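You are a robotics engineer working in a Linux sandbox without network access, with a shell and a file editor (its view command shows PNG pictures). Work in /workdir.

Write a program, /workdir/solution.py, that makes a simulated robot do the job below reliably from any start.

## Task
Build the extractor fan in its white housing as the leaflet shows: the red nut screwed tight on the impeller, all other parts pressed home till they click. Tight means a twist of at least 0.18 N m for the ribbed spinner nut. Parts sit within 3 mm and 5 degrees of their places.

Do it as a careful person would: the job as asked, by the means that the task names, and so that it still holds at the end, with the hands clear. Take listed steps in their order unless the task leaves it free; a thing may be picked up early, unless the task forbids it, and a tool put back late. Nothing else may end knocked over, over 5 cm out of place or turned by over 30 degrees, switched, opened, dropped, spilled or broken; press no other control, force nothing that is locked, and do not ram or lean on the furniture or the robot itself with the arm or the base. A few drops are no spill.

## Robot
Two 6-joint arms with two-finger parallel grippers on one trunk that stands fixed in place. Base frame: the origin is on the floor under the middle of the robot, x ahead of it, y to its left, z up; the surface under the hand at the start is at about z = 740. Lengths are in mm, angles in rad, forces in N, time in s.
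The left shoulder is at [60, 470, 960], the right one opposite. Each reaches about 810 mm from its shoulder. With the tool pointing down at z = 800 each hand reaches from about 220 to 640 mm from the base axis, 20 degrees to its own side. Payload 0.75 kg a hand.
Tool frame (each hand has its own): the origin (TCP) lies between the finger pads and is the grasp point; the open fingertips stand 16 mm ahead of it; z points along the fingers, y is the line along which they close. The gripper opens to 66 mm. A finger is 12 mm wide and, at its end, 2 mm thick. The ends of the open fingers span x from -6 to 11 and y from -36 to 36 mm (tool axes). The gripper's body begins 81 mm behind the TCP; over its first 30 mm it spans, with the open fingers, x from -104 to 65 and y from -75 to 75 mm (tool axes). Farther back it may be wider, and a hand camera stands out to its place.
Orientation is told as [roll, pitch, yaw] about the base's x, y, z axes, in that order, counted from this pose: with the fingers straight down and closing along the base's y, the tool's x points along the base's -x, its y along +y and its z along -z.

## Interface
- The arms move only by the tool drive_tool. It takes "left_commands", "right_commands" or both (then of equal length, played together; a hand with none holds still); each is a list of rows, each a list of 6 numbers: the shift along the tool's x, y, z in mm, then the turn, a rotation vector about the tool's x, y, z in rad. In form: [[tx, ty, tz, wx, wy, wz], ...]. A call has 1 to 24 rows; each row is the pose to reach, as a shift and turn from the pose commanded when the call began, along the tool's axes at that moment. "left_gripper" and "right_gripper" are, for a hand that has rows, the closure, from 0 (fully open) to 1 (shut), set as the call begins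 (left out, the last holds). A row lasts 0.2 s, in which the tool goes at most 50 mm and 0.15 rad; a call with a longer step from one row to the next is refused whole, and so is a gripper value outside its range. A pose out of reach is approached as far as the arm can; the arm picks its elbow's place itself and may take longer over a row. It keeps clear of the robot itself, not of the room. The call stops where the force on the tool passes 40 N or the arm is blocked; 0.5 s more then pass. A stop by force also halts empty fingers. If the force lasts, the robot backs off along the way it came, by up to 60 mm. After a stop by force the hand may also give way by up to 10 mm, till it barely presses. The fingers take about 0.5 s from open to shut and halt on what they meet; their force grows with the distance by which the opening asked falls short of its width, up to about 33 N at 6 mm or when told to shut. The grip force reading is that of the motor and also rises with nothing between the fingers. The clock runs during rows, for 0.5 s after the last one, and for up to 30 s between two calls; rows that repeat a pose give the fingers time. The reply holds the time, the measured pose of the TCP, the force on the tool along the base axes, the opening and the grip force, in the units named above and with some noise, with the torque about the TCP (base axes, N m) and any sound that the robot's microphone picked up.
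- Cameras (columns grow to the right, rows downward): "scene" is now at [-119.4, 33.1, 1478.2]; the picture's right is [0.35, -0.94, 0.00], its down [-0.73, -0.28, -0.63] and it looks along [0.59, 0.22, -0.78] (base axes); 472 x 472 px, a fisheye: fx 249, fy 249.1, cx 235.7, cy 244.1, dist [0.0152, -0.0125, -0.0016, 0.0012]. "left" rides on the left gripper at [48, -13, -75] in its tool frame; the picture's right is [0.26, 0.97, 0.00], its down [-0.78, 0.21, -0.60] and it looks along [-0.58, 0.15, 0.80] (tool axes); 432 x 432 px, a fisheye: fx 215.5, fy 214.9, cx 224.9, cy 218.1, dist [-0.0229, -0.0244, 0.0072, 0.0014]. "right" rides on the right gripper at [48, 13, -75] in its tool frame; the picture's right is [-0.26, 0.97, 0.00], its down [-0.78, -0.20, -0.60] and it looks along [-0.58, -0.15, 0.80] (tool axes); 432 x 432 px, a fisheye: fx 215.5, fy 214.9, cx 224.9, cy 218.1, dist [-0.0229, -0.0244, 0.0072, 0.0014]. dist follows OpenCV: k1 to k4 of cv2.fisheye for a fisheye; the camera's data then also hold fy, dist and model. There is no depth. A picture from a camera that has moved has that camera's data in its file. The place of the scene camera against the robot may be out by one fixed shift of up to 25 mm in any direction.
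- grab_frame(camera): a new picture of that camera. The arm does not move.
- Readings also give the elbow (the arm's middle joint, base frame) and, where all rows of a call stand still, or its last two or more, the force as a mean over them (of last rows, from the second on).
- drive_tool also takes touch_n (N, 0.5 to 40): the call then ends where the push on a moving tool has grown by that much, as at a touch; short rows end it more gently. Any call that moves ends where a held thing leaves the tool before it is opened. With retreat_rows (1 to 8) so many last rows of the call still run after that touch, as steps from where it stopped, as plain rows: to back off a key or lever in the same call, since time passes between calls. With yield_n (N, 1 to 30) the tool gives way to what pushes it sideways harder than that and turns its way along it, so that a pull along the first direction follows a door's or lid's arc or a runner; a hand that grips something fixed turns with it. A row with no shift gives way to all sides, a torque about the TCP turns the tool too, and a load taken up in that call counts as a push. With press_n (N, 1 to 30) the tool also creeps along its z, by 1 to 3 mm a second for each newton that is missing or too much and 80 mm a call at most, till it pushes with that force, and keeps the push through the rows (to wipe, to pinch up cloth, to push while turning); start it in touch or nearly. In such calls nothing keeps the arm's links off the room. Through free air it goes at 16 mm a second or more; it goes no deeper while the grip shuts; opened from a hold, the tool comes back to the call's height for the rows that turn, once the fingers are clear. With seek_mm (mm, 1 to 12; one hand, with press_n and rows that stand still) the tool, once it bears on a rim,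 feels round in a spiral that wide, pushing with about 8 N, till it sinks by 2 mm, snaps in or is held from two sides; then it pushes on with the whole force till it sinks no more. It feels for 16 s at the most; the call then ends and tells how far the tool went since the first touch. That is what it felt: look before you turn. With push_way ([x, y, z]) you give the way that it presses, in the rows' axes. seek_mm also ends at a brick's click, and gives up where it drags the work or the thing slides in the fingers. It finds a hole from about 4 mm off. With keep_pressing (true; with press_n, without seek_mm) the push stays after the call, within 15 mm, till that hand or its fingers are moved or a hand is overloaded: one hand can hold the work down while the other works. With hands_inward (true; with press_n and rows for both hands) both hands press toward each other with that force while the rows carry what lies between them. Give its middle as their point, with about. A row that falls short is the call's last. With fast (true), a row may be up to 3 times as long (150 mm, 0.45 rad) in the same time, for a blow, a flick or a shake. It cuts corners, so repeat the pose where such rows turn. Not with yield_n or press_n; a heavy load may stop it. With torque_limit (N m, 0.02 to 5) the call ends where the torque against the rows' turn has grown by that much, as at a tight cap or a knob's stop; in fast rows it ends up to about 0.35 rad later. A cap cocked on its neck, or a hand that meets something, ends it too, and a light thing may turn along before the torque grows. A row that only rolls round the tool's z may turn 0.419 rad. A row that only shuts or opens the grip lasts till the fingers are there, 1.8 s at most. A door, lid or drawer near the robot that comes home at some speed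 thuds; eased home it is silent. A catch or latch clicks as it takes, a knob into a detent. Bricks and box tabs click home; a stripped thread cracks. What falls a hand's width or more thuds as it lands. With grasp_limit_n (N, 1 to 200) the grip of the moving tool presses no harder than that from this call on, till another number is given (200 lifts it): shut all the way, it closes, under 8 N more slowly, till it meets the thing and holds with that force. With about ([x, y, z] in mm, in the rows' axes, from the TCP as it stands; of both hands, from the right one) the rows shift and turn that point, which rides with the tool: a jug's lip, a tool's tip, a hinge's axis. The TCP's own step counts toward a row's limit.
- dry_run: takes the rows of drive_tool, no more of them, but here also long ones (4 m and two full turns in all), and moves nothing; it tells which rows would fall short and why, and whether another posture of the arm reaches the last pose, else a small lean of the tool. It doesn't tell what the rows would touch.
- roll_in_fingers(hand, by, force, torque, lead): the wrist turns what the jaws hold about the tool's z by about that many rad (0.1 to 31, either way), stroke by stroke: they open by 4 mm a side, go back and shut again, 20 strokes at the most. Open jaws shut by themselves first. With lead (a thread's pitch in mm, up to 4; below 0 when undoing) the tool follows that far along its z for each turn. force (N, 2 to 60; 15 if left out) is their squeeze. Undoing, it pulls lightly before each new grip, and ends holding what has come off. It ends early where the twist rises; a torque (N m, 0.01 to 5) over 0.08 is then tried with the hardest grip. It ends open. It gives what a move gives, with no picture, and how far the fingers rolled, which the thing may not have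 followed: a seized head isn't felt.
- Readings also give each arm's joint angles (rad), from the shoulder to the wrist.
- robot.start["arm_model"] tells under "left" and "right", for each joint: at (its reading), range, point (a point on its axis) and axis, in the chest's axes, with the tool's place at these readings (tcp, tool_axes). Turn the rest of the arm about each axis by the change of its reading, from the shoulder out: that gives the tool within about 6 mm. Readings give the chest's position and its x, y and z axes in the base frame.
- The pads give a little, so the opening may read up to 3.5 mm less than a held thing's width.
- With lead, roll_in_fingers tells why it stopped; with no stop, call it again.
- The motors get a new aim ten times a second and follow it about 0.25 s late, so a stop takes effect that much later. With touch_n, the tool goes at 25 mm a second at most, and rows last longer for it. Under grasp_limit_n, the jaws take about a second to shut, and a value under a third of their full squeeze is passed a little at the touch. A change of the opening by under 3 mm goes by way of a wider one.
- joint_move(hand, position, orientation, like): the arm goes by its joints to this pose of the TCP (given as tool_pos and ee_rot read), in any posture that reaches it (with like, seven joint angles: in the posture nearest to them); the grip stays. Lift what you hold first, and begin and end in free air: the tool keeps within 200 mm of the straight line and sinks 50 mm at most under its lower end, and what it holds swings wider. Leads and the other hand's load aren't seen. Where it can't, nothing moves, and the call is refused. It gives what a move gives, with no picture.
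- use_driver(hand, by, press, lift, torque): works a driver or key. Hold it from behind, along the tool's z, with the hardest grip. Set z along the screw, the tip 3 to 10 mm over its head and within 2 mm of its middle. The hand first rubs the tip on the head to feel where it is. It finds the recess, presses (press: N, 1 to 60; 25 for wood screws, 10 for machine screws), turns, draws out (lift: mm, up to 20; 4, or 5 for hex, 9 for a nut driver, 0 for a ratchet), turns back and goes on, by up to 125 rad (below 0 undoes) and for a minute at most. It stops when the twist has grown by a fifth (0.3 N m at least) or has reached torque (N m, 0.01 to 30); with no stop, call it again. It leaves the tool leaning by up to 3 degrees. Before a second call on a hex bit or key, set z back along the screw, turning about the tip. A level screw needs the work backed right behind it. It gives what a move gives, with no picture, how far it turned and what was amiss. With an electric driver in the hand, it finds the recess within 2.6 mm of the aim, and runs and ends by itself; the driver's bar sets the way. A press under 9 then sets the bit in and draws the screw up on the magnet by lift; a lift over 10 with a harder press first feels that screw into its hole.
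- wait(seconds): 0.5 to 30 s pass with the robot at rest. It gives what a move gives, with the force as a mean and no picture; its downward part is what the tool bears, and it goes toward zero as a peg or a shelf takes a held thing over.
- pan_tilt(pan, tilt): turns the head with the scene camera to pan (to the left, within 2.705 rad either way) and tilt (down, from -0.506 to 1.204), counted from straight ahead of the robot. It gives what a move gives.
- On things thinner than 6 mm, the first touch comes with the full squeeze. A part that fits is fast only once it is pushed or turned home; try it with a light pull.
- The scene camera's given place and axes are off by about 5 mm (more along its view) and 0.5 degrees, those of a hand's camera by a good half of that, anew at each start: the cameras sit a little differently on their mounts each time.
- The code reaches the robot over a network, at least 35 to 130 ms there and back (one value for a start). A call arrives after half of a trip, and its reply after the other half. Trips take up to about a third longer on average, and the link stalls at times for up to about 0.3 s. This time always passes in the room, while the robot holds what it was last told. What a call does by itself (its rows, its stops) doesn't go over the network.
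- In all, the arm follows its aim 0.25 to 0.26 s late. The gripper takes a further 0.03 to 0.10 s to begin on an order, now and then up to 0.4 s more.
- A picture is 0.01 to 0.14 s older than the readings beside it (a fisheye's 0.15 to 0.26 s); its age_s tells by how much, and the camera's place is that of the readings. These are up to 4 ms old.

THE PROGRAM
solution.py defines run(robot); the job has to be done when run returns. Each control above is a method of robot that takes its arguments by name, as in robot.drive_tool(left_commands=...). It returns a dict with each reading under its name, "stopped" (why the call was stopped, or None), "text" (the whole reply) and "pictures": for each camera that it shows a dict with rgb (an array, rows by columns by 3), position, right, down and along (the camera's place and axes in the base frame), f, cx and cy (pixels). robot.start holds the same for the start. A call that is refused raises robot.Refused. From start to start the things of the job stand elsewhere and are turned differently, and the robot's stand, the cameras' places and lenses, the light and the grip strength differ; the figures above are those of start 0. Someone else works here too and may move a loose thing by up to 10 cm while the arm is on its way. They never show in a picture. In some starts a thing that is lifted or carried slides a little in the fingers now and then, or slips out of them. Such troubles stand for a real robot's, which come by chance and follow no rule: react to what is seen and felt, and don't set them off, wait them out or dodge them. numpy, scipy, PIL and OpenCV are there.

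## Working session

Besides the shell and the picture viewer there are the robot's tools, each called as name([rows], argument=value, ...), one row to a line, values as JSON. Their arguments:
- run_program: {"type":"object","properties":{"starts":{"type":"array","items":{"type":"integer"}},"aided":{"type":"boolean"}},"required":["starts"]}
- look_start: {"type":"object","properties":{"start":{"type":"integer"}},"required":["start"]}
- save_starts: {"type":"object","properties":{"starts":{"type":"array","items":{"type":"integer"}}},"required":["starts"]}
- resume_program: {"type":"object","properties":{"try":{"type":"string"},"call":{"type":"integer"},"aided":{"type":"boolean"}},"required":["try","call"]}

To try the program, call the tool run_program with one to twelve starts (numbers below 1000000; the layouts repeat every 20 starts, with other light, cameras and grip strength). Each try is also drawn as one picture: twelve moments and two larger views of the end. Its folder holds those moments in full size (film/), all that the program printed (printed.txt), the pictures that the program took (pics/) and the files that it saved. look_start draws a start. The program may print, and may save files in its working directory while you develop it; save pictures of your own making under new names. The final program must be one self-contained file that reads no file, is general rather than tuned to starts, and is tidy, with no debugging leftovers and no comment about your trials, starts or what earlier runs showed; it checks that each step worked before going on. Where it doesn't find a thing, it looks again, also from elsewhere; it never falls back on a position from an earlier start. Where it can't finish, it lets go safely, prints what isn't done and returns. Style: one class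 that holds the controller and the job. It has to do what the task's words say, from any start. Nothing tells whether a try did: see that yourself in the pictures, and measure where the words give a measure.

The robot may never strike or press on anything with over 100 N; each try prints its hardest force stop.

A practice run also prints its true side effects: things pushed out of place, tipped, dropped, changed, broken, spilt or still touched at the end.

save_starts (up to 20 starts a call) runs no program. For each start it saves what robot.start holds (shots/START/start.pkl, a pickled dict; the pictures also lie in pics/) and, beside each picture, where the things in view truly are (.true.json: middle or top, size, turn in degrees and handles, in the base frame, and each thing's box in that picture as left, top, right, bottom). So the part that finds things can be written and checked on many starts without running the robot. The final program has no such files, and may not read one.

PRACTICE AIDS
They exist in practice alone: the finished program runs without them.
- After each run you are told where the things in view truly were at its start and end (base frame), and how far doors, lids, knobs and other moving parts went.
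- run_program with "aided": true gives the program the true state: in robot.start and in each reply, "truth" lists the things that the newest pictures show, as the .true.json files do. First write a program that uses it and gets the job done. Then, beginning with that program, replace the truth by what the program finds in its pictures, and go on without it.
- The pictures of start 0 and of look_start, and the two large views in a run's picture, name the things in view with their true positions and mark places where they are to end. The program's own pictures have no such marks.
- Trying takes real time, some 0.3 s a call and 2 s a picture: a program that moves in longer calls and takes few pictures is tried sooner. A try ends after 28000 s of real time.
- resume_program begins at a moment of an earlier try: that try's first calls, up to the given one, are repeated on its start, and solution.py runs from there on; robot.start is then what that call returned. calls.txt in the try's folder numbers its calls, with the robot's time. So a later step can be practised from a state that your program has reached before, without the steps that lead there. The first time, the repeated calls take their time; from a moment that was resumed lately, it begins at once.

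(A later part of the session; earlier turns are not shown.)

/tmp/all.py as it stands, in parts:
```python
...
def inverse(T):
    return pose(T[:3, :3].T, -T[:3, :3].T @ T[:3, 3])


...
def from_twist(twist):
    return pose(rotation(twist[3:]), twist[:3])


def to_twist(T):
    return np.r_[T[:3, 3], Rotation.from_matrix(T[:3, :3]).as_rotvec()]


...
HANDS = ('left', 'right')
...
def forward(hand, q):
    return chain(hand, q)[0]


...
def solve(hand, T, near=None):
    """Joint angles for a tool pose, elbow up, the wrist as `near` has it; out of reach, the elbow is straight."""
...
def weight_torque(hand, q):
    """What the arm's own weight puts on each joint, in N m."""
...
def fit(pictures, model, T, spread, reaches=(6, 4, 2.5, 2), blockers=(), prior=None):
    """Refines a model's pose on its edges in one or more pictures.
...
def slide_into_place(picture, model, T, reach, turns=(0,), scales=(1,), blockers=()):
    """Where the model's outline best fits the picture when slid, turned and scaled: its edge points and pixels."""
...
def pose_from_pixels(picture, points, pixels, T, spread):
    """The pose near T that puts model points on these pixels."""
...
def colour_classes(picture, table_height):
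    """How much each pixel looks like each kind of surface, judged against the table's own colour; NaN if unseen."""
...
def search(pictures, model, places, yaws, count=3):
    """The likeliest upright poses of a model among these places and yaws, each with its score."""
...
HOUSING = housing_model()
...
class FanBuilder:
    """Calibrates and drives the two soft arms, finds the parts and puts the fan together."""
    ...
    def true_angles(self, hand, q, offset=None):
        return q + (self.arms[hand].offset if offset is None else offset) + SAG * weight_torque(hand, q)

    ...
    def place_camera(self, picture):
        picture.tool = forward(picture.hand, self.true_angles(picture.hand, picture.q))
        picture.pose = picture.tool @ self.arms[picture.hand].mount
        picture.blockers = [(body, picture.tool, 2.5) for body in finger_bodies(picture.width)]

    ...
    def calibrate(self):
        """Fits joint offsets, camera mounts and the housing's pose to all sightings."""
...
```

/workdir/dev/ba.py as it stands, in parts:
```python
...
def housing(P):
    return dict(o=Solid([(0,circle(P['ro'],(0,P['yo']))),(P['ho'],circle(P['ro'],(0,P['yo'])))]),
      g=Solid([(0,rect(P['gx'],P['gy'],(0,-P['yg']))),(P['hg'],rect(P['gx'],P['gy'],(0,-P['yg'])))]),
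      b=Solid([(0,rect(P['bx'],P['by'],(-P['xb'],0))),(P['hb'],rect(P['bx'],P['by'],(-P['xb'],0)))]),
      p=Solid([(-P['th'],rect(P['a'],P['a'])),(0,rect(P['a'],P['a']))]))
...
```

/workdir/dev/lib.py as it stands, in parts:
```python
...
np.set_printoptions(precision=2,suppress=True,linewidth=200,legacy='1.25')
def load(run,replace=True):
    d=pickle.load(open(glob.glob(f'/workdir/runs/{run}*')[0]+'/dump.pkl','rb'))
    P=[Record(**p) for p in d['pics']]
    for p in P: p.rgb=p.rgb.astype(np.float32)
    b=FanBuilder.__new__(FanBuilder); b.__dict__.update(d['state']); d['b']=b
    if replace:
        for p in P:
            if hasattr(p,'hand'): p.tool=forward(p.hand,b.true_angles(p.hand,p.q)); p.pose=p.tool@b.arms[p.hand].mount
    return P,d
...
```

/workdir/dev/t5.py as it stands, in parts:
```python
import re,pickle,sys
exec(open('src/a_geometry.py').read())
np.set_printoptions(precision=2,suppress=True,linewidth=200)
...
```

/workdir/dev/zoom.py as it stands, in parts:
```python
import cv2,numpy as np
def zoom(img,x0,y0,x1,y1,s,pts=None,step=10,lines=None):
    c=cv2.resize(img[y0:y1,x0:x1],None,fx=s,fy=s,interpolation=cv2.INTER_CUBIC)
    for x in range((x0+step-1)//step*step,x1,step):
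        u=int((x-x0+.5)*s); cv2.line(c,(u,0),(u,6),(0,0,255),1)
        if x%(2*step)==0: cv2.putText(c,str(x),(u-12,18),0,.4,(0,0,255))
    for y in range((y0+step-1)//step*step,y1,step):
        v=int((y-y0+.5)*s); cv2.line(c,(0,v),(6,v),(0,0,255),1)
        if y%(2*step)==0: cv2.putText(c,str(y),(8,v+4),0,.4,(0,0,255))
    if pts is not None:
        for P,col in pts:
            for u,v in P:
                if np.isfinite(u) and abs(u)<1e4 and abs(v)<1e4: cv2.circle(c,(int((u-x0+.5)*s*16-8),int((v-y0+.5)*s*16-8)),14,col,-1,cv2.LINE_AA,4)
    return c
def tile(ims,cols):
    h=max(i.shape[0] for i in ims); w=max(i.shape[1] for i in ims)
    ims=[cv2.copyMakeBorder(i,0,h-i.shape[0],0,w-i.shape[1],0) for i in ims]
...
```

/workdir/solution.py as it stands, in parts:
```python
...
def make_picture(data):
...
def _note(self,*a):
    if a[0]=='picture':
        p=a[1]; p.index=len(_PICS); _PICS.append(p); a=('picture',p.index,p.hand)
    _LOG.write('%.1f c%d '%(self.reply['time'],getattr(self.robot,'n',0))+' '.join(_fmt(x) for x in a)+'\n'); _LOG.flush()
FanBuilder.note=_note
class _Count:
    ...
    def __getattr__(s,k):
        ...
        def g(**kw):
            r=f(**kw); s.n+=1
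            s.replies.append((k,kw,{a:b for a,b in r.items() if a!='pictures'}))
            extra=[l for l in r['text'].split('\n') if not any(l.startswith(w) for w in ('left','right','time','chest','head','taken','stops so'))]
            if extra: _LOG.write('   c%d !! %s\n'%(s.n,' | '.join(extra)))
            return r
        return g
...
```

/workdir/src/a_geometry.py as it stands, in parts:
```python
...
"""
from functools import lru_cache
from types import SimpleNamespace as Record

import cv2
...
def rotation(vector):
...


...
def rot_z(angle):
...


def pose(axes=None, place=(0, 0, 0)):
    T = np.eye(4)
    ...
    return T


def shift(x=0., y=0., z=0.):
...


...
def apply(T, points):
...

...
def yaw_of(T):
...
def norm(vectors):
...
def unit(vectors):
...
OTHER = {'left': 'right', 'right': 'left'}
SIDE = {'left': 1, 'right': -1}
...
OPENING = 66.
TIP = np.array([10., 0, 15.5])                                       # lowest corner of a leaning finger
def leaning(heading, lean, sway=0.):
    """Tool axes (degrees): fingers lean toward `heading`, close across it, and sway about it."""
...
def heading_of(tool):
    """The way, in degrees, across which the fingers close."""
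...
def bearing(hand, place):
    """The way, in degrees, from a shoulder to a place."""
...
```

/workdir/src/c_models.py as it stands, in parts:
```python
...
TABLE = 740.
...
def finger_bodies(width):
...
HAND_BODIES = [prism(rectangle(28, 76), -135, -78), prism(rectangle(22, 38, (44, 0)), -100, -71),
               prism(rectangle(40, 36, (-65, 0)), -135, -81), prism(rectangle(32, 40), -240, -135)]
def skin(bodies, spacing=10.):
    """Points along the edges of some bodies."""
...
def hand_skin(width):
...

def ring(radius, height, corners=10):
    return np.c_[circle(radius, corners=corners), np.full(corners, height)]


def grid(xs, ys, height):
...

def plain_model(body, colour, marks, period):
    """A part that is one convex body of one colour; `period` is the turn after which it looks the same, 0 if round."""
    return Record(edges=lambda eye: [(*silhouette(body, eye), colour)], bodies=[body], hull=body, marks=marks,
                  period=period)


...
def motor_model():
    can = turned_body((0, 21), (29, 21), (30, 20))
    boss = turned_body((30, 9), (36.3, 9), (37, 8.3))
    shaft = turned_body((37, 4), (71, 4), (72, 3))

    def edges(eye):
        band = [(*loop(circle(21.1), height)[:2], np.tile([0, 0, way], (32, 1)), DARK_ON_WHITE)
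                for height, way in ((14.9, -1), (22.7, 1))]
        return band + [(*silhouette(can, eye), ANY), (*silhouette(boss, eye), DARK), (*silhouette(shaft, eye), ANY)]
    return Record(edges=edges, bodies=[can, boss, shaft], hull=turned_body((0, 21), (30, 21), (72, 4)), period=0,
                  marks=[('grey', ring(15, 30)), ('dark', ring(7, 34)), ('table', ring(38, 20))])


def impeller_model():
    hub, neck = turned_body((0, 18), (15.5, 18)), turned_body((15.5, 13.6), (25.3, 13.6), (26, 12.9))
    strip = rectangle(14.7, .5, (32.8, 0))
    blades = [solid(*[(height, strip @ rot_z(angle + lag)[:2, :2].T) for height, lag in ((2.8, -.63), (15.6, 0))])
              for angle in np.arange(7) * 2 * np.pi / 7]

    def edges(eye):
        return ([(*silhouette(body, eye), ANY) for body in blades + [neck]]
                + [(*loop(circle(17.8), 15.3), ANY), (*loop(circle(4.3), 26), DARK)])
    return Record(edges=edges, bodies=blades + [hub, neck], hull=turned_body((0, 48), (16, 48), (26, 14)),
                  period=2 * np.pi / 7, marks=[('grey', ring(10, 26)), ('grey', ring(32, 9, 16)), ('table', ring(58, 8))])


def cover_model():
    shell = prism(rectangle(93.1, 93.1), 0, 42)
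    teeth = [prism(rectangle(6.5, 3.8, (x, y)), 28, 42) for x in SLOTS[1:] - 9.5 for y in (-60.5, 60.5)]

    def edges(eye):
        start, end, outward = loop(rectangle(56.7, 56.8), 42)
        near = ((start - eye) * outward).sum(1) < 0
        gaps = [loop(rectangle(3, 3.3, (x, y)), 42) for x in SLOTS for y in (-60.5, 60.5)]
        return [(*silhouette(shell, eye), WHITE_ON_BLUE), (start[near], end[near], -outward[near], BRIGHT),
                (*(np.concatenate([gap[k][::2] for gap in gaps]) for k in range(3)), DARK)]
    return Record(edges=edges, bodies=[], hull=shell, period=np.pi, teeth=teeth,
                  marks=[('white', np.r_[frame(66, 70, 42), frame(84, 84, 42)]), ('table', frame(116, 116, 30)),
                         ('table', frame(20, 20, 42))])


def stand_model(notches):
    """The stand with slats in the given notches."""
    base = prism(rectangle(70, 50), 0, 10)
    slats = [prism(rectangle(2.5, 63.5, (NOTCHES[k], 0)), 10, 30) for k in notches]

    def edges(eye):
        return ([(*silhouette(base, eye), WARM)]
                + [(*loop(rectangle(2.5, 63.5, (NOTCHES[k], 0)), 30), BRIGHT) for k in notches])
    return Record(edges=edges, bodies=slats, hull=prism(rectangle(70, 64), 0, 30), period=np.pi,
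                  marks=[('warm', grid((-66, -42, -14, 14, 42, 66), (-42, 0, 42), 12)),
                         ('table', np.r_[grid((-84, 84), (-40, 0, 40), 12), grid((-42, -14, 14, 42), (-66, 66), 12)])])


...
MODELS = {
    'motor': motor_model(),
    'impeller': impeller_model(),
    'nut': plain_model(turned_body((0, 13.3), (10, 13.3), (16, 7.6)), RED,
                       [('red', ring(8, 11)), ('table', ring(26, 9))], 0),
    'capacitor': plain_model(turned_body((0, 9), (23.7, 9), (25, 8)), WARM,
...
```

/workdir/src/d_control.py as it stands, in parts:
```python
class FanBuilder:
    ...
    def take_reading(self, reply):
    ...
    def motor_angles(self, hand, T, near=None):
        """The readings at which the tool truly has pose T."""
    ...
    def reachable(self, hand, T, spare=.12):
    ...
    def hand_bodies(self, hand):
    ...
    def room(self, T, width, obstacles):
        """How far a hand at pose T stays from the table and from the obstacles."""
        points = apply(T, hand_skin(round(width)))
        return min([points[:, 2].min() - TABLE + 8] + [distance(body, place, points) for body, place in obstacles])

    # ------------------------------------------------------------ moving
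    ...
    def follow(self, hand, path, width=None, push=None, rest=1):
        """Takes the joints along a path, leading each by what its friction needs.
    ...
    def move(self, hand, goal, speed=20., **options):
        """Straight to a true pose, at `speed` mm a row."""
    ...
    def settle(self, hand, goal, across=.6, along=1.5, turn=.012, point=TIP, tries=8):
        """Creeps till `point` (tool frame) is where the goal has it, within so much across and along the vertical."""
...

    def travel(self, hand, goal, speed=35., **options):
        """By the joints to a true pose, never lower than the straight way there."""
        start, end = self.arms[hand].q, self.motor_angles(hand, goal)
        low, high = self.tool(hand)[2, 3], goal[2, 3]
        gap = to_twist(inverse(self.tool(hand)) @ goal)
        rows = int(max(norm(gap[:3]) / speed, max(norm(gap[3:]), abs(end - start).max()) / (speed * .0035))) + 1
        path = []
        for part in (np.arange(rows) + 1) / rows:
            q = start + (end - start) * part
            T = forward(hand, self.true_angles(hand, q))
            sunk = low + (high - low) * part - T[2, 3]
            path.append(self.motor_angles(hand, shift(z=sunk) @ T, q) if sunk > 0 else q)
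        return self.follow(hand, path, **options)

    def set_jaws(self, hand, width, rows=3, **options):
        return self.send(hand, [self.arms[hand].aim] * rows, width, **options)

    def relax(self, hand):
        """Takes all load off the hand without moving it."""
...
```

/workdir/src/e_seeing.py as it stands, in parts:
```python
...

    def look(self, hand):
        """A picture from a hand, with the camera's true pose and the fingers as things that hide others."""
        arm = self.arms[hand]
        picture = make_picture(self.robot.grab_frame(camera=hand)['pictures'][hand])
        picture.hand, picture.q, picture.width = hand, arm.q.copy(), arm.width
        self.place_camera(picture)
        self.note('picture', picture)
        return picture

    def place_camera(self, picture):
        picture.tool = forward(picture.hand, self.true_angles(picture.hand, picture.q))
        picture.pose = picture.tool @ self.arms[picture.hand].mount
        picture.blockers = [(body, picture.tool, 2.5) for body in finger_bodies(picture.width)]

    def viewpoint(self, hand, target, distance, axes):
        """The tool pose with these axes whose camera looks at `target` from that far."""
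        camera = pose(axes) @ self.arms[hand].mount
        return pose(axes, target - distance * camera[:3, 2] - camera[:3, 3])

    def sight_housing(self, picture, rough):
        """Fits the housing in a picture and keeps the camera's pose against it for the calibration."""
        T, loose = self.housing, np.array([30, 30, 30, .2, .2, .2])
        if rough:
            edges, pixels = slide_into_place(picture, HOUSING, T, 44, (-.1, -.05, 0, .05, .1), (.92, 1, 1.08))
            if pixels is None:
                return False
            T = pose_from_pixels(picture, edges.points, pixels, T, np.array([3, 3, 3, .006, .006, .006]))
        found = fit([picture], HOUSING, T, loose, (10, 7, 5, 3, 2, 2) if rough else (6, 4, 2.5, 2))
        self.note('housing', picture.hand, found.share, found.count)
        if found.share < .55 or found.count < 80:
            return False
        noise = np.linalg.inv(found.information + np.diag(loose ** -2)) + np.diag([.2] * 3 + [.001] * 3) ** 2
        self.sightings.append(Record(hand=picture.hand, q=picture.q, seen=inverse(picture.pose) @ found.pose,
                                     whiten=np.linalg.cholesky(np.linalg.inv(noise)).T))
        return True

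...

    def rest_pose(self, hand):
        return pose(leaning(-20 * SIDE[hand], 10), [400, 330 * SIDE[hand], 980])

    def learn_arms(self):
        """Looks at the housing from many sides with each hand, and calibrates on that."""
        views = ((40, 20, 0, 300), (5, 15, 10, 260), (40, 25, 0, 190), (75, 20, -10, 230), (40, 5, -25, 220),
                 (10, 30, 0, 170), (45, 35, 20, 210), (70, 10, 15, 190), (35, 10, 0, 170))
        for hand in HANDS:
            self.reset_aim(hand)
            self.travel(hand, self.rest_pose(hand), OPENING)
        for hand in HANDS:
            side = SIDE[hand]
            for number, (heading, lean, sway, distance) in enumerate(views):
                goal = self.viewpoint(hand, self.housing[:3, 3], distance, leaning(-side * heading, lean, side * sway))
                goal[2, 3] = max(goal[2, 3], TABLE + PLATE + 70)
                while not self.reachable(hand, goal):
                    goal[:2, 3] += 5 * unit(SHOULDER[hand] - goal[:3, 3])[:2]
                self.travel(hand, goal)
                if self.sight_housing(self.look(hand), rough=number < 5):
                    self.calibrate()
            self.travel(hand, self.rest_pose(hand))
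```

```bash
cd /workdir && cat > dev/t9.py <<'E'
from lib import *
P,d=load(f'011_start9'); b=d['b']
R=[r for k,kw,r in d['replies'][22:41] if k=='drive_tool']
for r in R: print(r['time'],r['left_tool_pos'],r['left_ee_rot'],r['left_joint angles'],r['chest position'])
E
python3 dev/t9.py; cat dev/e5.py
```

```text
34.7 [402.4, 329.2, 980.1] [-0.011, -0.183, -0.316] [0.393, -0.044, 0.0, 1.904, -0.003, 1.098, 0.075] [-0.0, 0.2, 960.1]
37.1 [402.0, 329.6, 979.9] [-0.011, -0.183, -0.316] [0.391, -0.045, 0.0, 1.906, -0.003, 1.098, 0.075] [-0.0, 0.2, 960.1]
40.2 [401.6, 329.8, 979.8] [-0.012, -0.183, -0.316] [0.391, -0.047, 0.0, 1.908, -0.002, 1.096, 0.075] [-0.0, 0.2, 960.1]
43.0 [401.4, 329.9, 979.9] [-0.012, -0.183, -0.316] [0.391, -0.047, 0.0, 1.909, -0.002, 1.096, 0.075] [-0.0, 0.2, 960.1]
46.2 [401.2, 330.1, 980.1] [-0.012, -0.185, -0.314] [0.391, -0.049, 0.0, 1.911, -0.002, 1.096, 0.075] [-0.0, 0.2, 960.1]
49.2 [401.1, 330.2, 980.3] [-0.012, -0.185, -0.314] [0.389, -0.051, 0.0, 1.911, -0.002, 1.096, 0.073] [-0.0, 0.2, 960.1]
52.6 [401.2, 330.4, 980.7] [-0.012, -0.187, -0.314] [0.389, -0.051, 0.0, 1.911, -0.002, 1.096, 0.073] [-0.0, 0.2, 960.1]
54.8 [401.1, 330.4, 980.9] [-0.012, -0.187, -0.314] [0.389, -0.052, 0.0, 1.911, -0.002, 1.096, 0.073] [-0.0, 0.2, 960.1]
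57.5 [401.1, 330.5, 981.1] [-0.012, -0.188, -0.314] [0.389, -0.052, 0.0, 1.911, -0.002, 1.094, 0.073] [-0.0, 0.2, 960.1]
59.9 [401.0, 330.5, 981.4] [-0.012, -0.188, -0.314] [0.389, -0.054, 0.0, 1.913, -0.002, 1.094, 0.073] [-0.0, 0.2, 960.1]
def experiment(b):
    h='left'; arm=b.arms[h]
    def jm(T):
        e=Rotation.from_matrix(T[:3,:3]@DOWN).as_euler('xyz')
        r=b.robot.joint_move(hand=h,position=T[:3,3].tolist(),orientation=e.tolist()); b.take_reading(r); arm.aim=solve(h,T)
    def rec(tag):
        r=b.reply
        b.note(tag,(arm.aim-a0)*1e3,(arm.q-arm.aim)*1e3,np.r_[r['left_force'],(forward(h,arm.q)-forward(h,arm.aim))[:3,3]*10])
    for T in (pose(leaning(-41.3,38.7,1.1),[575,0,900]),):
        jm(T); a0=arm.aim.copy(); back=np.array([.02,.07,.04,.03,.04,.03])
        for k in range(6): a=a0; b.send(h,[a-back,a-back,a-back/2,a,a,a]); rec('R')
        for k in range(8): a=a0+1e-4*k; b.send(h,[a-back,a-back,a-back/2,a,a,a]); rec('T')
        for k in range(16): a=a0+np.eye(6)[0]*2e-3*k; b.send(h,[a-back,a-back,a-back/2,a,a,a]); rec('0')
        for k in range(16): a=a0+np.eye(6)[5]*2e-3*k; b.send(h,[a-back,a-back,a-back/2,a,a,a]); rec('5')
        for k in range(16): a=solve(h,shift(z=-.3*k)@T); b.send(h,[a-back,a-back,a-back/2,a,a,a]); rec('z')
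```

```bash
cd /workdir && cat > dev/t9.py <<'E'
from lib import *
FanBuilder.note=lambda s,*a: print('  ',a[-1].round(1),np.median(a[-1])) if a[0]=='calibrated' else None
for s in (2,8,9,17):
  P,d=load(f'011_start{s}'); b=d['b']
  b.calibrate()
  for h in HANDS:
    Q=[p for p in P if p.hand==h]
    M=np.array([to_twist(inverse(forward(h,p.q))@p.told) for p in Q]); m=from_twist(np.mean(M,0))
    for S in b.sightings:
        for p in Q:
            if S.hand==h and abs(p.q-S.q).max()<1e-9: S.q=solve(h,p.told@inverse(m),p.q)
  b.calibrate()
E
python3 dev/t9.py
```

```text
   [6.3 1.4 1.4 3.  4.5 5.5 3.3 3.  2.6 2.8 8.1 5.6 3.3 3.6 2.2 2.6 3.1 2.1] 3.025537998023295
   [ 4.4  1.4  1.9  3.8  4.   5.1  3.5  3.3  2.   3.1 10.   4.9  3.5  4.   2.4  2.7  3.7  2.2] 3.5077633940213877
   [1.3 1.3 2.5 5.5 1.8 1.4 1.1 1.7 2.7 1.3 3.7 2.5 3.5 2.1 2.3] 2.117285871439547
   [ 1.2  1.1  3.1 18.   1.   1.   1.1  1.9  2.1  0.8  3.1  2.2  3.   2.5  2.3] 2.079031138295325
   [2.7 2.1 4.8 3.3 6.7 3.9 2.5 2.8 1.2 4.1 1.6 2.9 7.  6.3 2.5 4.5 2.2] 2.931396744204111
   [2.8 2.  5.2 3.1 6.2 3.6 2.2 3.2 1.3 5.1 1.9 3.1 7.4 8.6 2.9 5.  2.2] 3.13514723305578
   [ 3.5  1.7  2.   0.9  3.6  4.   2.6  3.  28.5  2.7  2.6  2.3  3.2  5.8  3.3  2.3  1.4  2.2] 2.6513519742180867
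   [ 3.2  1.8  2.4  1.4  3.7  3.5  2.7  3.9 31.3  3.1  3.2  3.5  2.8  5.6  3.5  2.6  1.9  1.8] 3.1173057842475904
```

```bash
cd /workdir && cat > dev/t9.py <<'E'
from lib import *
FanBuilder.note=lambda s,*a: None
for s,idx in ((9,(4,8,13,17)),(17,(4,8,13,17)),(8,(4,8,13,17))):
  P,d=load(f'011_start{s}'); b=d['b']
  for i in idx:
    p=P[i]; b.place_camera(p); T=b.housing
    e,px=slide_into_place(p,HOUSING,T,20); T=pose_from_pixels(p,e.points,px,T,np.array([3,3,3,.006,.006,.006]))
    f=fit([p],HOUSING,T,np.array([30,30,30,.2,.2,.2]),(7,5,3,2,2))
    tool=b.housing@inverse(f.pose)@p.tool
    print(s,i,'%.2f'%f.share,p.q,'dq',np.degrees(solve(p.hand,tool,p.q)-b.true_angles(p.hand,p.q)),'tool',to_twist(inverse(p.tool)@tool)*[1,1,1,57,57,57],weight_torque(p.hand,p.q)[3:])
E
python3 dev/t9.py
```

```text
9 4 0.80 [-0.57  1.15  0.28 -0.44  1.67  0.02] dq [ 0.08  0.64 -1.59 -0.03  1.22 -0.65] tool [ 1.13  0.11 -1.8  -0.01  0.33 -0.32] [ 0.32  0.15 -0.05]
9 8 0.81 [-0.77  1.08  0.43  0.03  1.45 -0.19] dq [ 0.03  0.52 -1.16 -0.13  0.79 -0.02] tool [-0.15 -0.09 -0.53  0.09  0.17 -0.08] [-0.04  0.25 -0.  ]
9 13 0.74 [ 0.54  1.11  0.33  0.48  1.71 -0.06] dq [ 0.02  3.59 -7.9  -0.05  4.47  1.82] tool [-0.6   0.66 -3.46  0.26  0.59 -0.02] [-0.35  0.11  0.06]
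9 17 0.71 [0.76 1.16 0.29 0.01 1.59 0.18] dq [ 0.03  2.03 -5.5  -0.09  2.88  0.01] tool [-3.4   0.4  -7.4  -0.02 -0.59  0.08] [0.01 0.2  0.  ]
17 4 0.74 [-0.56  1.09  0.4  -0.48  1.62  0.1 ] dq [ 0.13  0.44 -1.05 -0.19  0.82 -0.44] tool [ 0.39  0.26 -1.42  0.19  0.19 -0.29] [ 0.36  0.14 -0.06]
17 8 0.67 [-0.76  1.11  0.4  -0.02  1.48 -0.14] dq [ 0.07  0.09 -1.65 -0.21  1.36  0.21] tool [-1.34 -0.01 -7.7   0.23 -0.17  0.09] [-0.01  0.24 -0.  ]
17 13 0.84 [ 0.56  1.1   0.4   0.47  1.67 -0.08] dq [-0.01  2.05 -4.54 -0.26  2.87  1.09] tool [ 0.43 -0.23 -2.17  0.29  0.63  0.05] [-0.35  0.1   0.06]
17 17 0.85 [0.76 1.1  0.41 0.   1.53 0.17] dq [ 0.02  0.77 -1.64 -0.09  1.11 -0.1 ] tool [-0.08 -0.14 -0.49  0.13  0.22 -0.1 ] [0.02 0.2  0.  ]
8 4 0.73 [-0.56  1.07  0.43 -0.46  1.65  0.18] dq [ 0.07  1.3  -2.97 -0.19  1.78 -0.73] tool [-0.46 -0.64 -2.23  0.16  0.23 -0.06] [ 0.35  0.11 -0.05]
8 8 0.65 [-0.76  1.09  0.42  0.01  1.5  -0.06] dq [-0.02  0.57 -1.1   0.08  0.7  -0.08] tool [-0.06  0.01  0.21 -0.1   0.15 -0.06] [-0.02  0.22  0.  ]
8 13 0.77 [ 0.55  1.14  0.3   0.47  1.7  -0.01] dq [ 0.24  0.62 -1.73 -0.7   1.04  0.59] tool [ 0.28  0.77 -1.25  0.74  0.17 -0.01] [-0.34  0.12  0.06]
8 17 0.78 [ 0.76  1.15  0.31 -0.    1.55  0.2 ] dq [ 0.05  0.34 -0.76 -0.05  0.42  0.24] tool [-0.15  0.4  -0.39  0.04 -0.01  0.19] [0.03 0.22 0.  ]
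```

```bash
cd /workdir && python3 - <<'E'
s=open('src/e_seeing.py').read()
i=s.index("    def look(self"); j=s.index("    def viewpoint(")
s=s[:i]+'''    def look(self, hand):
        """A picture from a hand at rest, with the camera's true pose and both hands as things that hide others."""
        arm = self.arms[hand]
        self.take_reading(self.robot.wait(seconds=.5))
        picture = make_picture(self.robot.grab_frame(camera=hand)['pictures'][hand])
        picture.hand, picture.q = hand, arm.q.copy()
        picture.pose = self.tool(hand) @ arm.mount
        picture.blockers = [(body, T, 1.5) for body, T in self.hand_bodies(hand)[:2] + self.hand_bodies(OTHER[hand])]
        self.note('picture', picture)
        return picture

'''+s[j:]
s=s.replace('''    def viewpoint(self, hand, target, distance, axes):
        """The tool pose with these axes whose camera looks at `target` from that far."""
        camera = pose(axes) @ self.arms[hand].mount
        return pose(axes, target - distance * camera[:3, 2] - camera[:3, 3])
''','''    def viewpoint(self, hand, target, distance, axes, below=0.):
        """The tool pose with these axes whose camera sees `target` from that far, `below` degrees under its axis."""
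        camera = pose(axes) @ self.arms[hand].mount
        sight = rotation(np.radians(-below) * axes[:, 1]) @ camera[:3, 2]
        return pose(axes, target - distance * (2 * (sight @ camera[:3, 2]) * camera[:3, 2] - sight) - camera[:3, 3])
'''.replace("np.radians(-below)","np.radians(below)").replace("(2 * (sight @ camera[:3, 2]) * camera[:3, 2] - sight)","sight"))
s=s.replace("found.share < .55","found.share < .45").replace("while not self.reachable(hand, goal):","while not self.reachable(hand, goal, .07):")
s=s.rstrip('\n')+'''

    # ------------------------------------------------------------ finding things

    def hiders(self, ignore=()):
        """What may hide a part from a camera."""
        return [(body, T, 1.) for name, T in self.places.items() if name not in ignore
                for body in MODELS[name].bodies or [MODELS[name].hull]]

    def spot(self, pictures, name, places):
        """Searches these places on the table for a part; notes where it stands, if the pictures leave no doubt."""
        model = MODELS[name]
        for picture in pictures:
            if picture.classes is None:
                picture.blockers = picture.blockers + [(HOUSING.hull, self.housing, 3.)]
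                picture.classes = colour_classes(picture, TABLE)
        yaws = np.arange(-6, 6) * np.pi / 12 if model.period == np.pi else [0]
        score, T = search(pictures, model, places, yaws, 1)[0]
        found = max((self.refine(pictures, name, T @ start, (6, 4, 2.5, 1.5), rise=1.) for start in model.starts),
                    key=lambda option: option.count * option.share)
        self.note('spot', name, score, found.share, found.count, found.pose)
        if score < .2 or found.share < .3:
            return False
        self.places[name] = found.pose
        return True

    def refine(self, pictures, name, T, reaches=(5, 3, 2, 1.5), rise=2.):
        """Fits a part that stands on the table."""
        model = MODELS[name]
        spread = np.array([6, 6, rise, 1e-6, 1e-6, .3 if model.period else 1e-6])
        prior = pose(T[:3, :3], np.r_[T[:2, 3], TABLE])
        return fit(pictures, model, T, spread, reaches, self.hiders([name]), prior)

    def survey(self, hand, names):
        """Looks over one side of the table from above."""
        side, pictures = SIDE[hand], []
        for place, heading, lean in (((400, 300, 1000), 10, -10), ((470, 380, 980), 10, 0), ((400, 250, 1000), 50, -10)):
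            self.go(hand, pose(leaning(-side * heading, lean), np.multiply(place, [1, side, 1])), OPENING)
            pictures.append(self.look(hand))
        for name in names:
            self.places.pop(name, None)
        places = grid(np.arange(280, 850, 4.), np.arange(-60, 580, 4.) * side, TABLE)
        return all([self.spot(pictures, name, places) for name in names])

    def align(self, picture, blockers):
        """Corrects a picture's camera pose by what it shows of the housing."""
        found = fit([picture], HOUSING, self.housing, np.array([1, 1, 1, .004, .004, .004]), (5, 3, 2, 1.5),
                    blockers + self.hiders())
        self.note('align', picture.hand, found.share, found.count, to_twist(inverse(self.housing) @ found.pose) * [1, 1, 1, 57, 57, 57])
        if found.count > 40:
            picture.pose = self.housing @ inverse(found.pose) @ picture.pose

    def watch(self, hand, target, busy):
        """Brings a hand to where its camera sees `target`, clear of the other hand at the poses `busy`."""
        others = [(body, T) for T in busy for body in finger_bodies(OPENING) + HAND_BODIES]
        for distance in (170, 200, 230, 270):
            for heading, lean in product((60, 75, 45, 90, 30), (37, 45, 30, 20)):
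                goal = self.viewpoint(hand, target, distance, leaning(-SIDE[hand] * heading, lean), 12)
                if self.reachable(hand, goal, .07) and self.room(goal, OPENING, others + self.obstacles()) > 22:
                    self.note('watch', hand, distance, heading, lean)
                    return self.go(hand, goal, OPENING)
        return False

    def measure_held(self, hand, both=True):
        """Finds how a part sits in the fingers, as seen against the housing."""
        arm = self.arms[hand]
        model = MODELS[arm.part]
        pictures = [self.look(camera) for camera in ([hand, OTHER[hand]] if both else [hand])]
        T = self.tool(hand) @ arm.held
        for picture in pictures:
            self.align(picture, [(model.hull, T, 4.)])
        found = fit(pictures, model, T, np.array([4, 4, 4, .06, .06, .06 if model.period else 1e-6]), (8, 5, 3, 2, 1.5),
                    self.hiders())
        self.note('held', arm.part, found.share, found.count, to_twist(inverse(T) @ found.pose) * [1, 1, 1, 57, 57, 57],
                  inverse(self.housing) @ found.pose)
        if found.share > .4:
            arm.held = inverse(self.tool(hand)) @ found.pose
        return found.share > .4

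'''
open('src/e_seeing.py','w').write(s)
s=open('src/a_geometry.py').read()
s=s.replace("from functools import lru_cache\n","from functools import lru_cache\nfrom itertools import product\n")
open('src/a_geometry.py','w').write(s)
s=open('src/c_models.py').read()
s=s.replace('''                  period=period)
''','''                  period=period, starts=turns(6, period) if period else [np.eye(4)])
''').replace('''def plain_model(''','''def turns(count, period):
    return [pose(rot_z(period * k / count)) for k in range(count)]


def plain_model(''')
s=s.replace("(72, 4)), period=0,\n","(72, 4)), period=0,\n                  starts=[np.eye(4)],\n")
s=s.replace("period=2 * np.pi / 7, marks","period=2 * np.pi / 7, starts=turns(4, 2 * np.pi / 7),\n                  marks")
s=s.replace("period=np.pi, teeth=teeth,","period=np.pi, teeth=teeth, starts=turns(2, np.pi),")
s=s.replace("0, 30), period=np.pi,\n","0, 30), period=np.pi,\n                  starts=[shift(x) for x in (0, -28, -14, 14, 28)],\n")
open('src/c_models.py','w').write(s)
s=open('src/d_control.py').read()
s=s.replace('''    def set_jaws(''','''    def go(self, hand, goal, width=None, speed=35.):
        """Up, across and down to a true pose, as low as keeps the hand and its load clear of everything."""
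        arm, start = self.arms[hand], self.tool(hand)
        obstacles = self.obstacles() + self.hand_bodies(OTHER[hand])
        points = hand_skin(round(max(arm.width, width or 0)))
        if arm.part:
            points = np.r_[points, apply(arm.held, skin([MODELS[arm.part].hull]))]
        for rise in range(0, 240, 15):
            level = min(start[2, 3], goal[2, 3]) + rise
            ends = [shift(z=max(level - T[2, 3], 0)) @ T for T in (start, goal)]
            if min(clearance(apply(forward(hand, self.true_angles(hand, q)), points), obstacles)
                   for q in self.way(hand, *ends, 25.)) > 14:
                break
        self.note('go', hand, rise, goal)
        if ends[0][2, 3] > start[2, 3] and not self.move(hand, ends[0], rest=0):
            return False
        if not self.follow(hand, self.way(hand, self.tool(hand), ends[1], speed), width):
            return False
        return ends[1][2, 3] == goal[2, 3] or self.move(hand, goal)

    def set_jaws(''')
i=s.index("    def travel("); j=s.index("    def go(")
s=s[:i]+'''    def way(self, hand, start, goal, speed):
        """A path by the joints between two true poses, never lower than the straight way."""
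        first, last = self.motor_angles(hand, start, self.arms[hand].q), self.motor_angles(hand, goal)
        gap = to_twist(inverse(start) @ goal)
        rows = int(max(norm(gap[:3]) / speed, max(norm(gap[3:]), abs(last - first).max()) / (speed * .0035))) + 1
        path = []
        for part in np.linspace(0, 1, rows + 1):
            q = first + (last - first) * part
            T = forward(hand, self.true_angles(hand, q))
            sunk = start[2, 3] + (goal[2, 3] - start[2, 3]) * part - T[2, 3]
            path.append(self.motor_angles(hand, shift(z=sunk) @ T, q) if sunk > .5 else q)
        return path

'''+s[j:]
s=s.replace('''        points = apply(T, hand_skin(round(width)))
        return min([points[:, 2].min() - TABLE + 8] + [distance(body, place, points) for body, place in obstacles])
''','''        return clearance(apply(T, hand_skin(round(width))), obstacles)
''')
open('src/d_control.py','w').write(s)
s=open('src/c_models.py').read()
s=s.replace('''def ring(radius''','''def clearance(points, obstacles):
    """How far points stay from the obstacles and the table, to which they may come a little nearer."""
    return min([points[:, 2].min() - TABLE + 6] + [distance(body, T, points) for body, T in obstacles])


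def ring(radius''')
open('src/c_models.py','w').write(s)
s=open('src/e_seeing.py').read()
s=s.replace("self.travel(hand, self.rest_pose(hand), OPENING)","self.rest(hand)").replace("self.travel(hand, self.rest_pose(hand))","self.rest(hand)").replace("self.travel(hand, goal)","self.follow(hand, self.way(hand, self.tool(hand), goal, 35.))")
s=s.replace('''    def rest_pose(self, hand):
        return pose(leaning(-20 * SIDE[hand], 10), [400, 330 * SIDE[hand], 980])
''','''    def rest(self, hand):
        self.go(hand, pose(leaning(-20 * SIDE[hand], 10), [400, 330 * SIDE[hand], 980]), OPENING)
''')
open('src/e_seeing.py','w').write(s)
E
cat > src/f_handling.py <<'E'
    # ------------------------------------------------------------ picking up

    def pick(self, hand, name, plan, across):
        """Grips a part that is `across` wide, at the tool pose which `plan` gives for its place."""
        arm = self.arms[hand]
        for attempt in range(6):
            if name not in self.places and not self.survey(hand, [name]):
                continue
            goal, width = plan(self.places[name])
            self.go(hand, shift(z=70) @ goal, OPENING)
            pictures = [self.look(hand)]
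            around = grid(np.arange(-120, 121, 3.), np.arange(-120, 121, 3.), 0) + [*self.places[name][:2, 3], TABLE]
            if not self.spot(pictures, name, around):
                del self.places[name]
                continue
            first, (goal, width) = goal, plan(self.places[name])
            if norm(to_twist(inverse(first) @ goal) * [1, 1, 1, 60, 60, 60]) > 25:
                continue
            grip = inverse(self.places[name]) @ goal
            for height in (30, 6):
                self.move(hand, shift(z=height) @ self.places[name] @ grip, width=width)
                pictures.append(self.look(hand))
                found = self.refine(pictures, name, self.places[name])
                self.note('near', name, found.share, found.count, found.pose)
                self.places[name] = found.pose
            self.settle(hand, self.places[name] @ grip, across=1., along=1., turn=.02)
            self.set_jaws(hand, across + 10, 1)
            self.set_jaws(hand, 0, 3)
            self.note('gripped', name, arm.width)
            if abs(arm.width - across + 1) < 3:
                place = self.places.pop(name)
                arm.part, arm.held = name, inverse(self.tool(hand)) @ place
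                arm.held[1, 3] = inverse(grip)[1, 3]
                return True
            self.set_jaws(hand, width)
        return False

    def release(self, hand, width):
        arm = self.arms[hand]
        self.relax(hand)
        self.places[arm.part] = self.tool(hand) @ arm.held
        self.set_jaws(hand, width)
        arm.part = None

    # ------------------------------------------------------------ putting in

    def height(self, hand, seat):
        """How far the held part is above its seat."""
        return (self.tool(hand) @ self.arms[hand].held)[2, 3] - seat[2, 3]

    def lower(self, hand, seat, until, limit, step=3., force=0.):
        """Lowers the held part toward its seat till it is at height `until`, clicks, or bears `limit` N."""
        arm = self.arms[hand]
        self.heard = ''
        height = self.height(hand, seat)
        for _ in range(40):
            goal = shift(z=height - step) @ seat @ inverse(arm.held)
            push = np.array([0, 0, -force, 0, 0, 0]) if force else np.zeros(6)
            moved = self.follow(hand, [self.motor_angles(hand, goal, arm.q)], push=push)
            before, height = height, self.height(hand, seat)
            self.note('lower', force, to_twist(inverse(seat) @ self.tool(hand) @ arm.held) * [1, 1, 1, 57, 57, 57], self.reply[hand + '_force'], arm.width)
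            if not moved or height < until or 'click' in self.heard:
                break
            if before - height < .3 * step:
                if force >= limit:
                    break
                force = min(force + max(3, .3 * force), limit)
            elif before - height > 1.2 * step:
                force = max(force - 3, 0)
        return height

E
cat > src/g_job.py <<'E'
    # ------------------------------------------------------------ the job

    def round_grip(self, hand, name, corner, leans):
        """A plan for gripping a round part with the fingers' lowest corner `corner` mm above its foot."""
        def plan(place):
            obstacles, best = self.obstacles([name]), (-np.inf, None, None)
            for lean, turn, width in product(leans, (0, -15, 15, -30, 30, -50, 50, -70, 70), (OPENING, 45)):
                axes = leaning(bearing(hand, place[:3, 3]) + turn, lean)
                goal = pose(axes, place[:3, 3] + [0, 0, corner] - axes @ TIP)
                if self.reachable(hand, goal, .06):
                    room = self.room(goal, width, obstacles)
                    if room > 8:
                        return goal, width
                    best = max(best, (room, goal, width), key=lambda option: option[0])
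            return best[1:]
        return plan

    def seat_for(self, hand, place):
        """The pose at a place on the housing for a round held part, turned so that the arm reaches it best."""
        tool = self.tool(hand)
        place = apply(self.housing, place)
        turn = np.radians(bearing(hand, place) - heading_of(tool))
        return pose(rot_z(yaw_of(tool @ self.arms[hand].held) + turn), place)

E
cat > dev/hooks.py <<'E'

import pickle as _pickle, traceback as _tb, time as _time, base64 as _b64
np.set_printoptions(precision=2,suppress=True,linewidth=220,legacy='1.25')
_LOG=open('log.txt','w'); _PICS=[]
def _fmt(a):
    if isinstance(a,np.ndarray) and a.shape==(4,4): return 'T'+str(np.round(np.r_[a[:3,3],np.degrees(to_twist(a)[3:])],1))
    if isinstance(a,(float,np.floating)): return '%.2f'%a
    return str(a).replace('\n','')
def _state(b): return {k:v for k,v in vars(b).items() if k not in('robot','reply','heard')}
def _note(self,*a):
    if a[0]=='picture':
        p=a[1]; p.index=len(_PICS); _PICS.append(p); p.tools={h:self.tool(h) for h in HANDS}; p.places=dict(self.places); p.held={h:(x.part,x.held) for h,x in self.arms.items()}; a=('picture',p.index,p.hand)
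    if a[0]=='checkpoint':
        self.take_reading(self.robot.wait(seconds=.5)); _pickle.dump((self.robot.n,_state(self)),open('ck_%s.pkl'%a[1],'wb'))
    _LOG.write('%.1f c%d '%(self.reply['time'],getattr(self.robot,'n',0))+' '.join(_fmt(x) for x in a)+'\n'); _LOG.flush()
FanBuilder.note=_note
class _Count:
    def __init__(s,r): s._r=r; s.n=0; s.start=r.start; s.Refused=r.Refused; s.replies=[]
    def __getattr__(s,k):
        f=getattr(s._r,k)
        def g(**kw):
            r=f(**kw); s.n+=1
            s.replies.append((k,kw,{a:b for a,b in r.items() if a!='pictures'}))
            extra=[l for l in r['text'].split('\n') if not any(l.startswith(w) for w in ('left','right','time','chest','head','taken','stops so','waited'))]
            if extra: _LOG.write('   c%d !! %s\n'%(s.n,' | '.join(extra)[:300]))
            if k=='grab_frame' and r.get('truth'):
                T=r['truth']['things'] if isinstance(r['truth'],dict) else r['truth']
                now={(t['name'],*t['centre'],t['yaw'],t['tilt']) for t in T}; new=now-getattr(_Count,'seen',set()); _Count.seen=now|getattr(_Count,'seen',set())
                if new and s.n>8: _LOG.write('   truth '+'; '.join('%s %d %d %d y%d t%d'%t for t in sorted(new))+'\n')
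            return r
        return g
def _dump(b):
    pics=[{k:(v.astype(np.uint8) if k=='rgb' else None if k=='classes' else v) for k,v in vars(p).items() if not k.startswith('_')} for p in _PICS]
    _pickle.dump(dict(pics=pics,replies=b.robot.replies,state=_state(b)),open('dump.pkl','wb'))
def run(robot):
    b=FanBuilder(_Count(robot))
    if _RESUME:
        b.robot.n,st=_pickle.loads(_b64.b64decode(_RESUME)); b.__dict__.update(st); b.take_reading(robot.start)
    try: experiment(b)
    except Exception: _LOG.write(_tb.format_exc()); print(_tb.format_exc()[-600:])
    _LOG.flush(); _dump(b)
E
cat > mk.sh <<'E'
#!/bin/bash
# mk.sh experiment [run checkpoint]
cd /workdir; cat src/[a-y]_*.py dev/hooks.py dev/$1.py > solution.py
if [ -n "$2" ]; then f=$(ls runs/$2*/ck_$3.pkl); echo "_RESUME='$(base64 -w0 $f)'" >> solution.py; python3 -c "import pickle;print('$f call',pickle.load(open('$f','rb'))[0])"; else echo "_RESUME=None" >> solution.py; fi
python3 -c "import ast;ast.parse(open('solution.py').read())"
E
python3 - <<'E'
s=open('/workdir/dev/lib.py').read()
s=s.replace("def load(run,replace=True)","def load(run,replace=False)")
open('/workdir/dev/lib.py','w').write(s)
E
cat > dev/e7.py <<'E'
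def experiment(b):
    if not _RESUME:
        b.learn_arms()
        b.survey('right',('cover','nut','capacitor','timer','switch')); b.rest('right')
        b.survey('left',('motor','impeller','stand'))
        b.note('checkpoint','survey')
    h='left'; arm=b.arms[h]
    if not b.pick(h,'motor',b.round_grip(h,'motor',48,(42,)),8): return
    b.note('checkpoint','picked')
    seat=b.seat_for(h,(0,0,-55))
    hover=shift(z=62)@seat@inverse(arm.held)
    b.go(h,hover,speed=25)
    b.watch('right',apply(seat,[0,0,85]),[hover,seat@inverse(arm.held)])
    b.measure_held(h)
    b.move(h,shift(z=25)@seat@inverse(arm.held),speed=12)
    b.settle(h,shift(z=20)@seat@inverse(arm.held),point=arm.held[:3,3])
    b.measure_held(h)
    b.settle(h,shift(z=18)@seat@inverse(arm.held),point=arm.held[:3,3])
    b.note('checkpoint','over')
    b.lower(h,seat,-10,6)
    b.look(h); b.look('right')
    b.lower(h,seat,-10,25,force=6)
    b.look(h); b.look('right')
    b.release(h,30)
    b.move(h,shift(z=60)@b.tool(h)); b.look(h); b.look('right')
    b.note('checkpoint','motor')
E
./mk.sh e7; cat > dev/t9.py <<'E'
from lib import *
P,d=load(f'011_start9'); b=d['b']
T=b.viewpoint('left',np.array([575,0,805.]),200,leaning(0,37),12); c=T@b.arms['left'].mount; print(c[:3,2],unit(np.array([575,0,805])-c[:3,3]))
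E
python3 dev/t9.py
```

```text
[ 0.94  0.15 -0.29] [ 0.86  0.15 -0.48]
```

run_program(starts=[0], aided=true)

```text
start 0: the program ran to its end; ended at 196 s after 147 calls; force stops 0; side effects: none; picture: runs/012_start0/film.png
truly, at the start (base frame, mm): fan impeller middle [629.0, 205.0, 753.0], turned -88.0 degrees; fan motor middle [433.0, 157.0, 776.0], turned -91.0 degrees; ribbed spinner nut middle [580.0, -434.0, 748.0], turned -77.0 degrees; capacitor middle [575.0, -363.0, 752.0], turned -86.0 degrees; timer module middle [680.0, -317.0, 752.0], turned -70.0 degrees; switch module middle [716.0, -268.0, 752.0], turned -90.0 degrees; fan cover middle [512.0, -214.0, 761.0], turned -115.0 degrees; grille slat middle [502.0, 326.0, 760.0], turned -85.0 degrees; grille slat middle [530.0, 329.0, 760.0], turned -85.0 degrees; grille slat middle [558.0, 331.0, 760.0], turned -85.0 degrees; grille slat middle [586.0, 333.0, 760.0], turned -85.0 degrees; grille slat middle [614.0, 336.0, 760.0], turned -85.0 degrees
truly, at the end (base frame, mm): fan impeller middle [629.0, 205.0, 753.0], turned -88.0 degrees; fan motor middle [580.0, 0.0, 786.0], turned -63.0 degrees; ribbed spinner nut middle [580.0, -434.0, 748.0], turned -77.0 degrees; timer module middle [680.0, -317.0, 752.0], turned -70.0 degrees; switch module middle [716.0, -268.0, 752.0], turned -90.0 degrees; fan cover middle [512.0, -214.0, 761.0], turned -115.0 degrees; grille slat middle [502.0, 326.0, 760.0], turned -85.0 degrees; grille slat middle [530.0, 329.0, 760.0], turned -85.0 degrees; grille slat middle [558.0, 331.0, 760.0], turned -85.0 degrees; grille slat middle [586.0, 333.0, 760.0], turned -85.0 degrees; grille slat middle [614.0, 336.0, 760.0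], turned -85.0 degrees; leaflet middle [835.0, 65.0, 873.0], turned -82.0 degrees; slat stand middle [558.0, 331.0, 748.0], turned -85.0 degrees
```

```bash
cd /workdir && grep -v -E "housing (left|right)|picture|truth|calibrated" runs/012_start0/log.txt | cut -c1-200; grep calibrated runs/012_start0/log.txt | tail -1
```

```text
0.8 c1 go left 0 T[400.  330.  980.   29.5 167.5  -2.6]
4.5 c3 go right 0 T[ 400.  -330.   980.   -29.5  167.5    2.6]
44.3 c31 go left 0 T[400.  330.  980.   29.5 167.5  -2.6]
87.0 c59 go right 0 T[ 400.  -330.   980.   -29.5  167.5    2.6]
91.5 c60 go right 0 T[ 400.  -300.  1000.    14.8 -169.4    1.3]
94.4 c63 go right 0 T[ 470.  -380.   980.    15.7 -179.3   -0. ]
97.4 c66 go right 0 T[ 400.  -250.  1000.    72.2 -154.8    6.3]
100.8 c69 spot cover 0.95 0.79 381 T[ 505.9 -215.   740.1   -0.     0.   154.5]
100.8 c69 spot nut 1.00 0.51 20 T[ 574.5 -437.3  740.    -0.     0.    -0. ]
100.8 c69 spot capacitor 0.97 0.66 29 T[ 569.8 -365.6  740.1   -0.    -0.     0. ]
100.8 c69 spot timer 0.90 0.67 29 T[ 674.  -319.1  740.    -0.    -0.    19.6]
100.8 c69 spot switch 0.84 0.75 27 T[ 709.8 -269.5  740.1    0.     0.    -0.2]
100.8 c69 go right 0 T[ 400.  -330.   980.   -29.5  167.5    2.6]
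109.6 c70 go left 0 T[ 400.   300.  1000.   -14.8 -169.4   -1.3]
112.6 c73 go left 0 T[470.  380.  980.   15.7 179.3   0. ]
115.6 c76 go left 0 T[ 400.   250.  1000.   -72.2 -154.8   -6.3]
119.0 c79 spot motor 0.64 0.61 109 T[428.4 154.  740.4   0.   -0.    0. ]
119.0 c79 spot impeller 0.89 0.65 153 T[624.5 202.8 740.3  -0.   -0.   32.8]
119.0 c79 spot stand 0.82 0.76 601 T[552.2 329.8 740.6  -0.   -0.    5. ]
125.3 c80 checkpoint survey
125.3 c80 go left 0 T[427.4 156.8 876.6  82.4 116.3 -31.6]
130.0 c83 spot motor 0.68 0.76 132 T[427.6 156.8 740.4   0.    0.    0. ]
132.8 c86 near motor 0.75 295 T[427.6 157.1 741.5   0.   -0.   -0. ]
135.2 c89 near motor 0.67 434 T[427.8 157.1 741.7   0.   -0.   -0. ]
136.4 c90 settled left 1 [ 0.21  0.52 -0.24 -0.19 -0.38  0.19]
139.0 c92 gripped motor 6.40
140.1 c93 checkpoint picked
140.1 c93 go left 105 T[573.6   0.6 880.   50.6 130.6 -19.6]
148.1 c96 watch right 200 75 45
148.1 c96 go right 0 T[530.7 -91.4 891.3 -85.4 111.3  35.4]
153.9 c101 align left 0.64 227 [-1.02  1.16  0.46  0.01  0.   -0.08]
153.9 c101 align right 0.78 265 [ 0.19  0.57 -0.34 -0.   -0.09  0.04]
153.9 c101 held motor 0.72 237 [ 0.44 -1.01  0.56  0.46 -0.19 -0.  ] T[-4.   0.1 -0.5  1.5  0.7 28.2]
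159.7 c106 settled left 4 [ 0.31 -0.25  0.31 -0.12 -0.1  -0.14]
162.0 c110 align left 0.61 233 [-1.47  1.45  1.26  0.13 -0.19  0.  ]
162.0 c110 align right 0.81 277 [ 0.08  0.4  -0.44  0.04 -0.06  0.03]
162.0 c110 held motor 0.66 217 [-0.15  0.21 -1.72 -0.55  0.25  0.  ] T[  0.   -0.3 -34.9  -0.6   0.1  28.1]
167.3 c115 settled left 5 [ 0.23 -0.1   0.24  0.05 -0.15 -0.05]
168.4 c116 checkpoint over
169.4 c117 lower 0.00 [-1.59  2.37 12.69  0.31  0.2  -0.27] [3.5, -3.1, 3.2] 6.40
170.4 c118 lower 0 [ 0.09  0.17  9.83 -0.1  -0.13 -0.17] [-5.3, 5.4, 1.7] 6.40
171.4 c119 lower 0 [-0.08  0.07  7.46 -0.04 -0.   -0.32] [-8.1, 8.2, 1.8] 6.40
172.4 c120 lower 0 [-0.1   0.29  5.05  0.02  0.01 -0.25] [-11.4, 11.5, 0.9] 6.40
173.4 c121 lower 0 [-0.09  0.52  2.65  0.13  0.06 -0.19] [-9.6, 8.8, 2.2] 6.40
174.4 c122 lower 0 [ 0.22  0.63  0.12  0.17 -0.03 -0.09] [-1.3, 1.4, 3.4] 6.40
175.4 c123 lower 0 [ 0.34 -0.    0.01  0.02 -0.1  -0.08] [-3.0, 4.2, 4.5] 6.40
   c124 !! heard: snap
176.4 c124 lower 3 [ 0.35  0.57 -1.17  0.14  0.05 -0.05] [-10.2, 10.6, 5.7] 6.40
177.4 c125 lower 3 [ 0.44  0.53 -1.17  0.14  0.05 -0.06] [-5.6, 6.8, 7.1] 6.40
178.4 c126 lower 6 [ 0.75  0.54 -1.31  0.18 -0.18  0.05] [12.9, -10.8, 12.0] 6.40
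181.8 c131 lower 6 [ 0.45  0.59 -1.26  0.13  0.05 -0.18] [-9.2, 8.7, 8.0] 6.40
182.8 c132 lower 9 [ 0.7   0.56 -1.38  0.19 -0.07 -0.05] [6.3, -5.1, 13.8] 6.40
183.8 c133 lower 12 [ 0.51  0.7  -1.46  0.21  0.   -0.22] [10.1, -9.0, 14.3] 6.40
184.8 c134 lower 15.60 [ 0.23  2.17 -2.27  0.76 -0.09 -0.18] [14.6, -11.8, 15.2] 6.80
185.8 c135 lower 20.28 [ -2.69  10.01 -10.02   2.45   0.74   0.04] [12.2, -11.0, 18.6] 7.20
195.8 c147 checkpoint motor
87.0 c59 calibrated [-0.35 -0.82  0.94  0.  ] [ 0.72 -0.44 -0.33 -2.14  2.26  4.72] [ 1.18 -1.15 -0.26] [-0.17 -0.13 -0.28  0.    2.41 -2.  ] [-0.16 -1.72  3.27] [ 0.78  2.16  4.5   0.73  6.91  2.34  3.05  4.69  2.25  3.87  2.88  3.    5.6  16.22  5.49  6.11  2.56 18.54]
```

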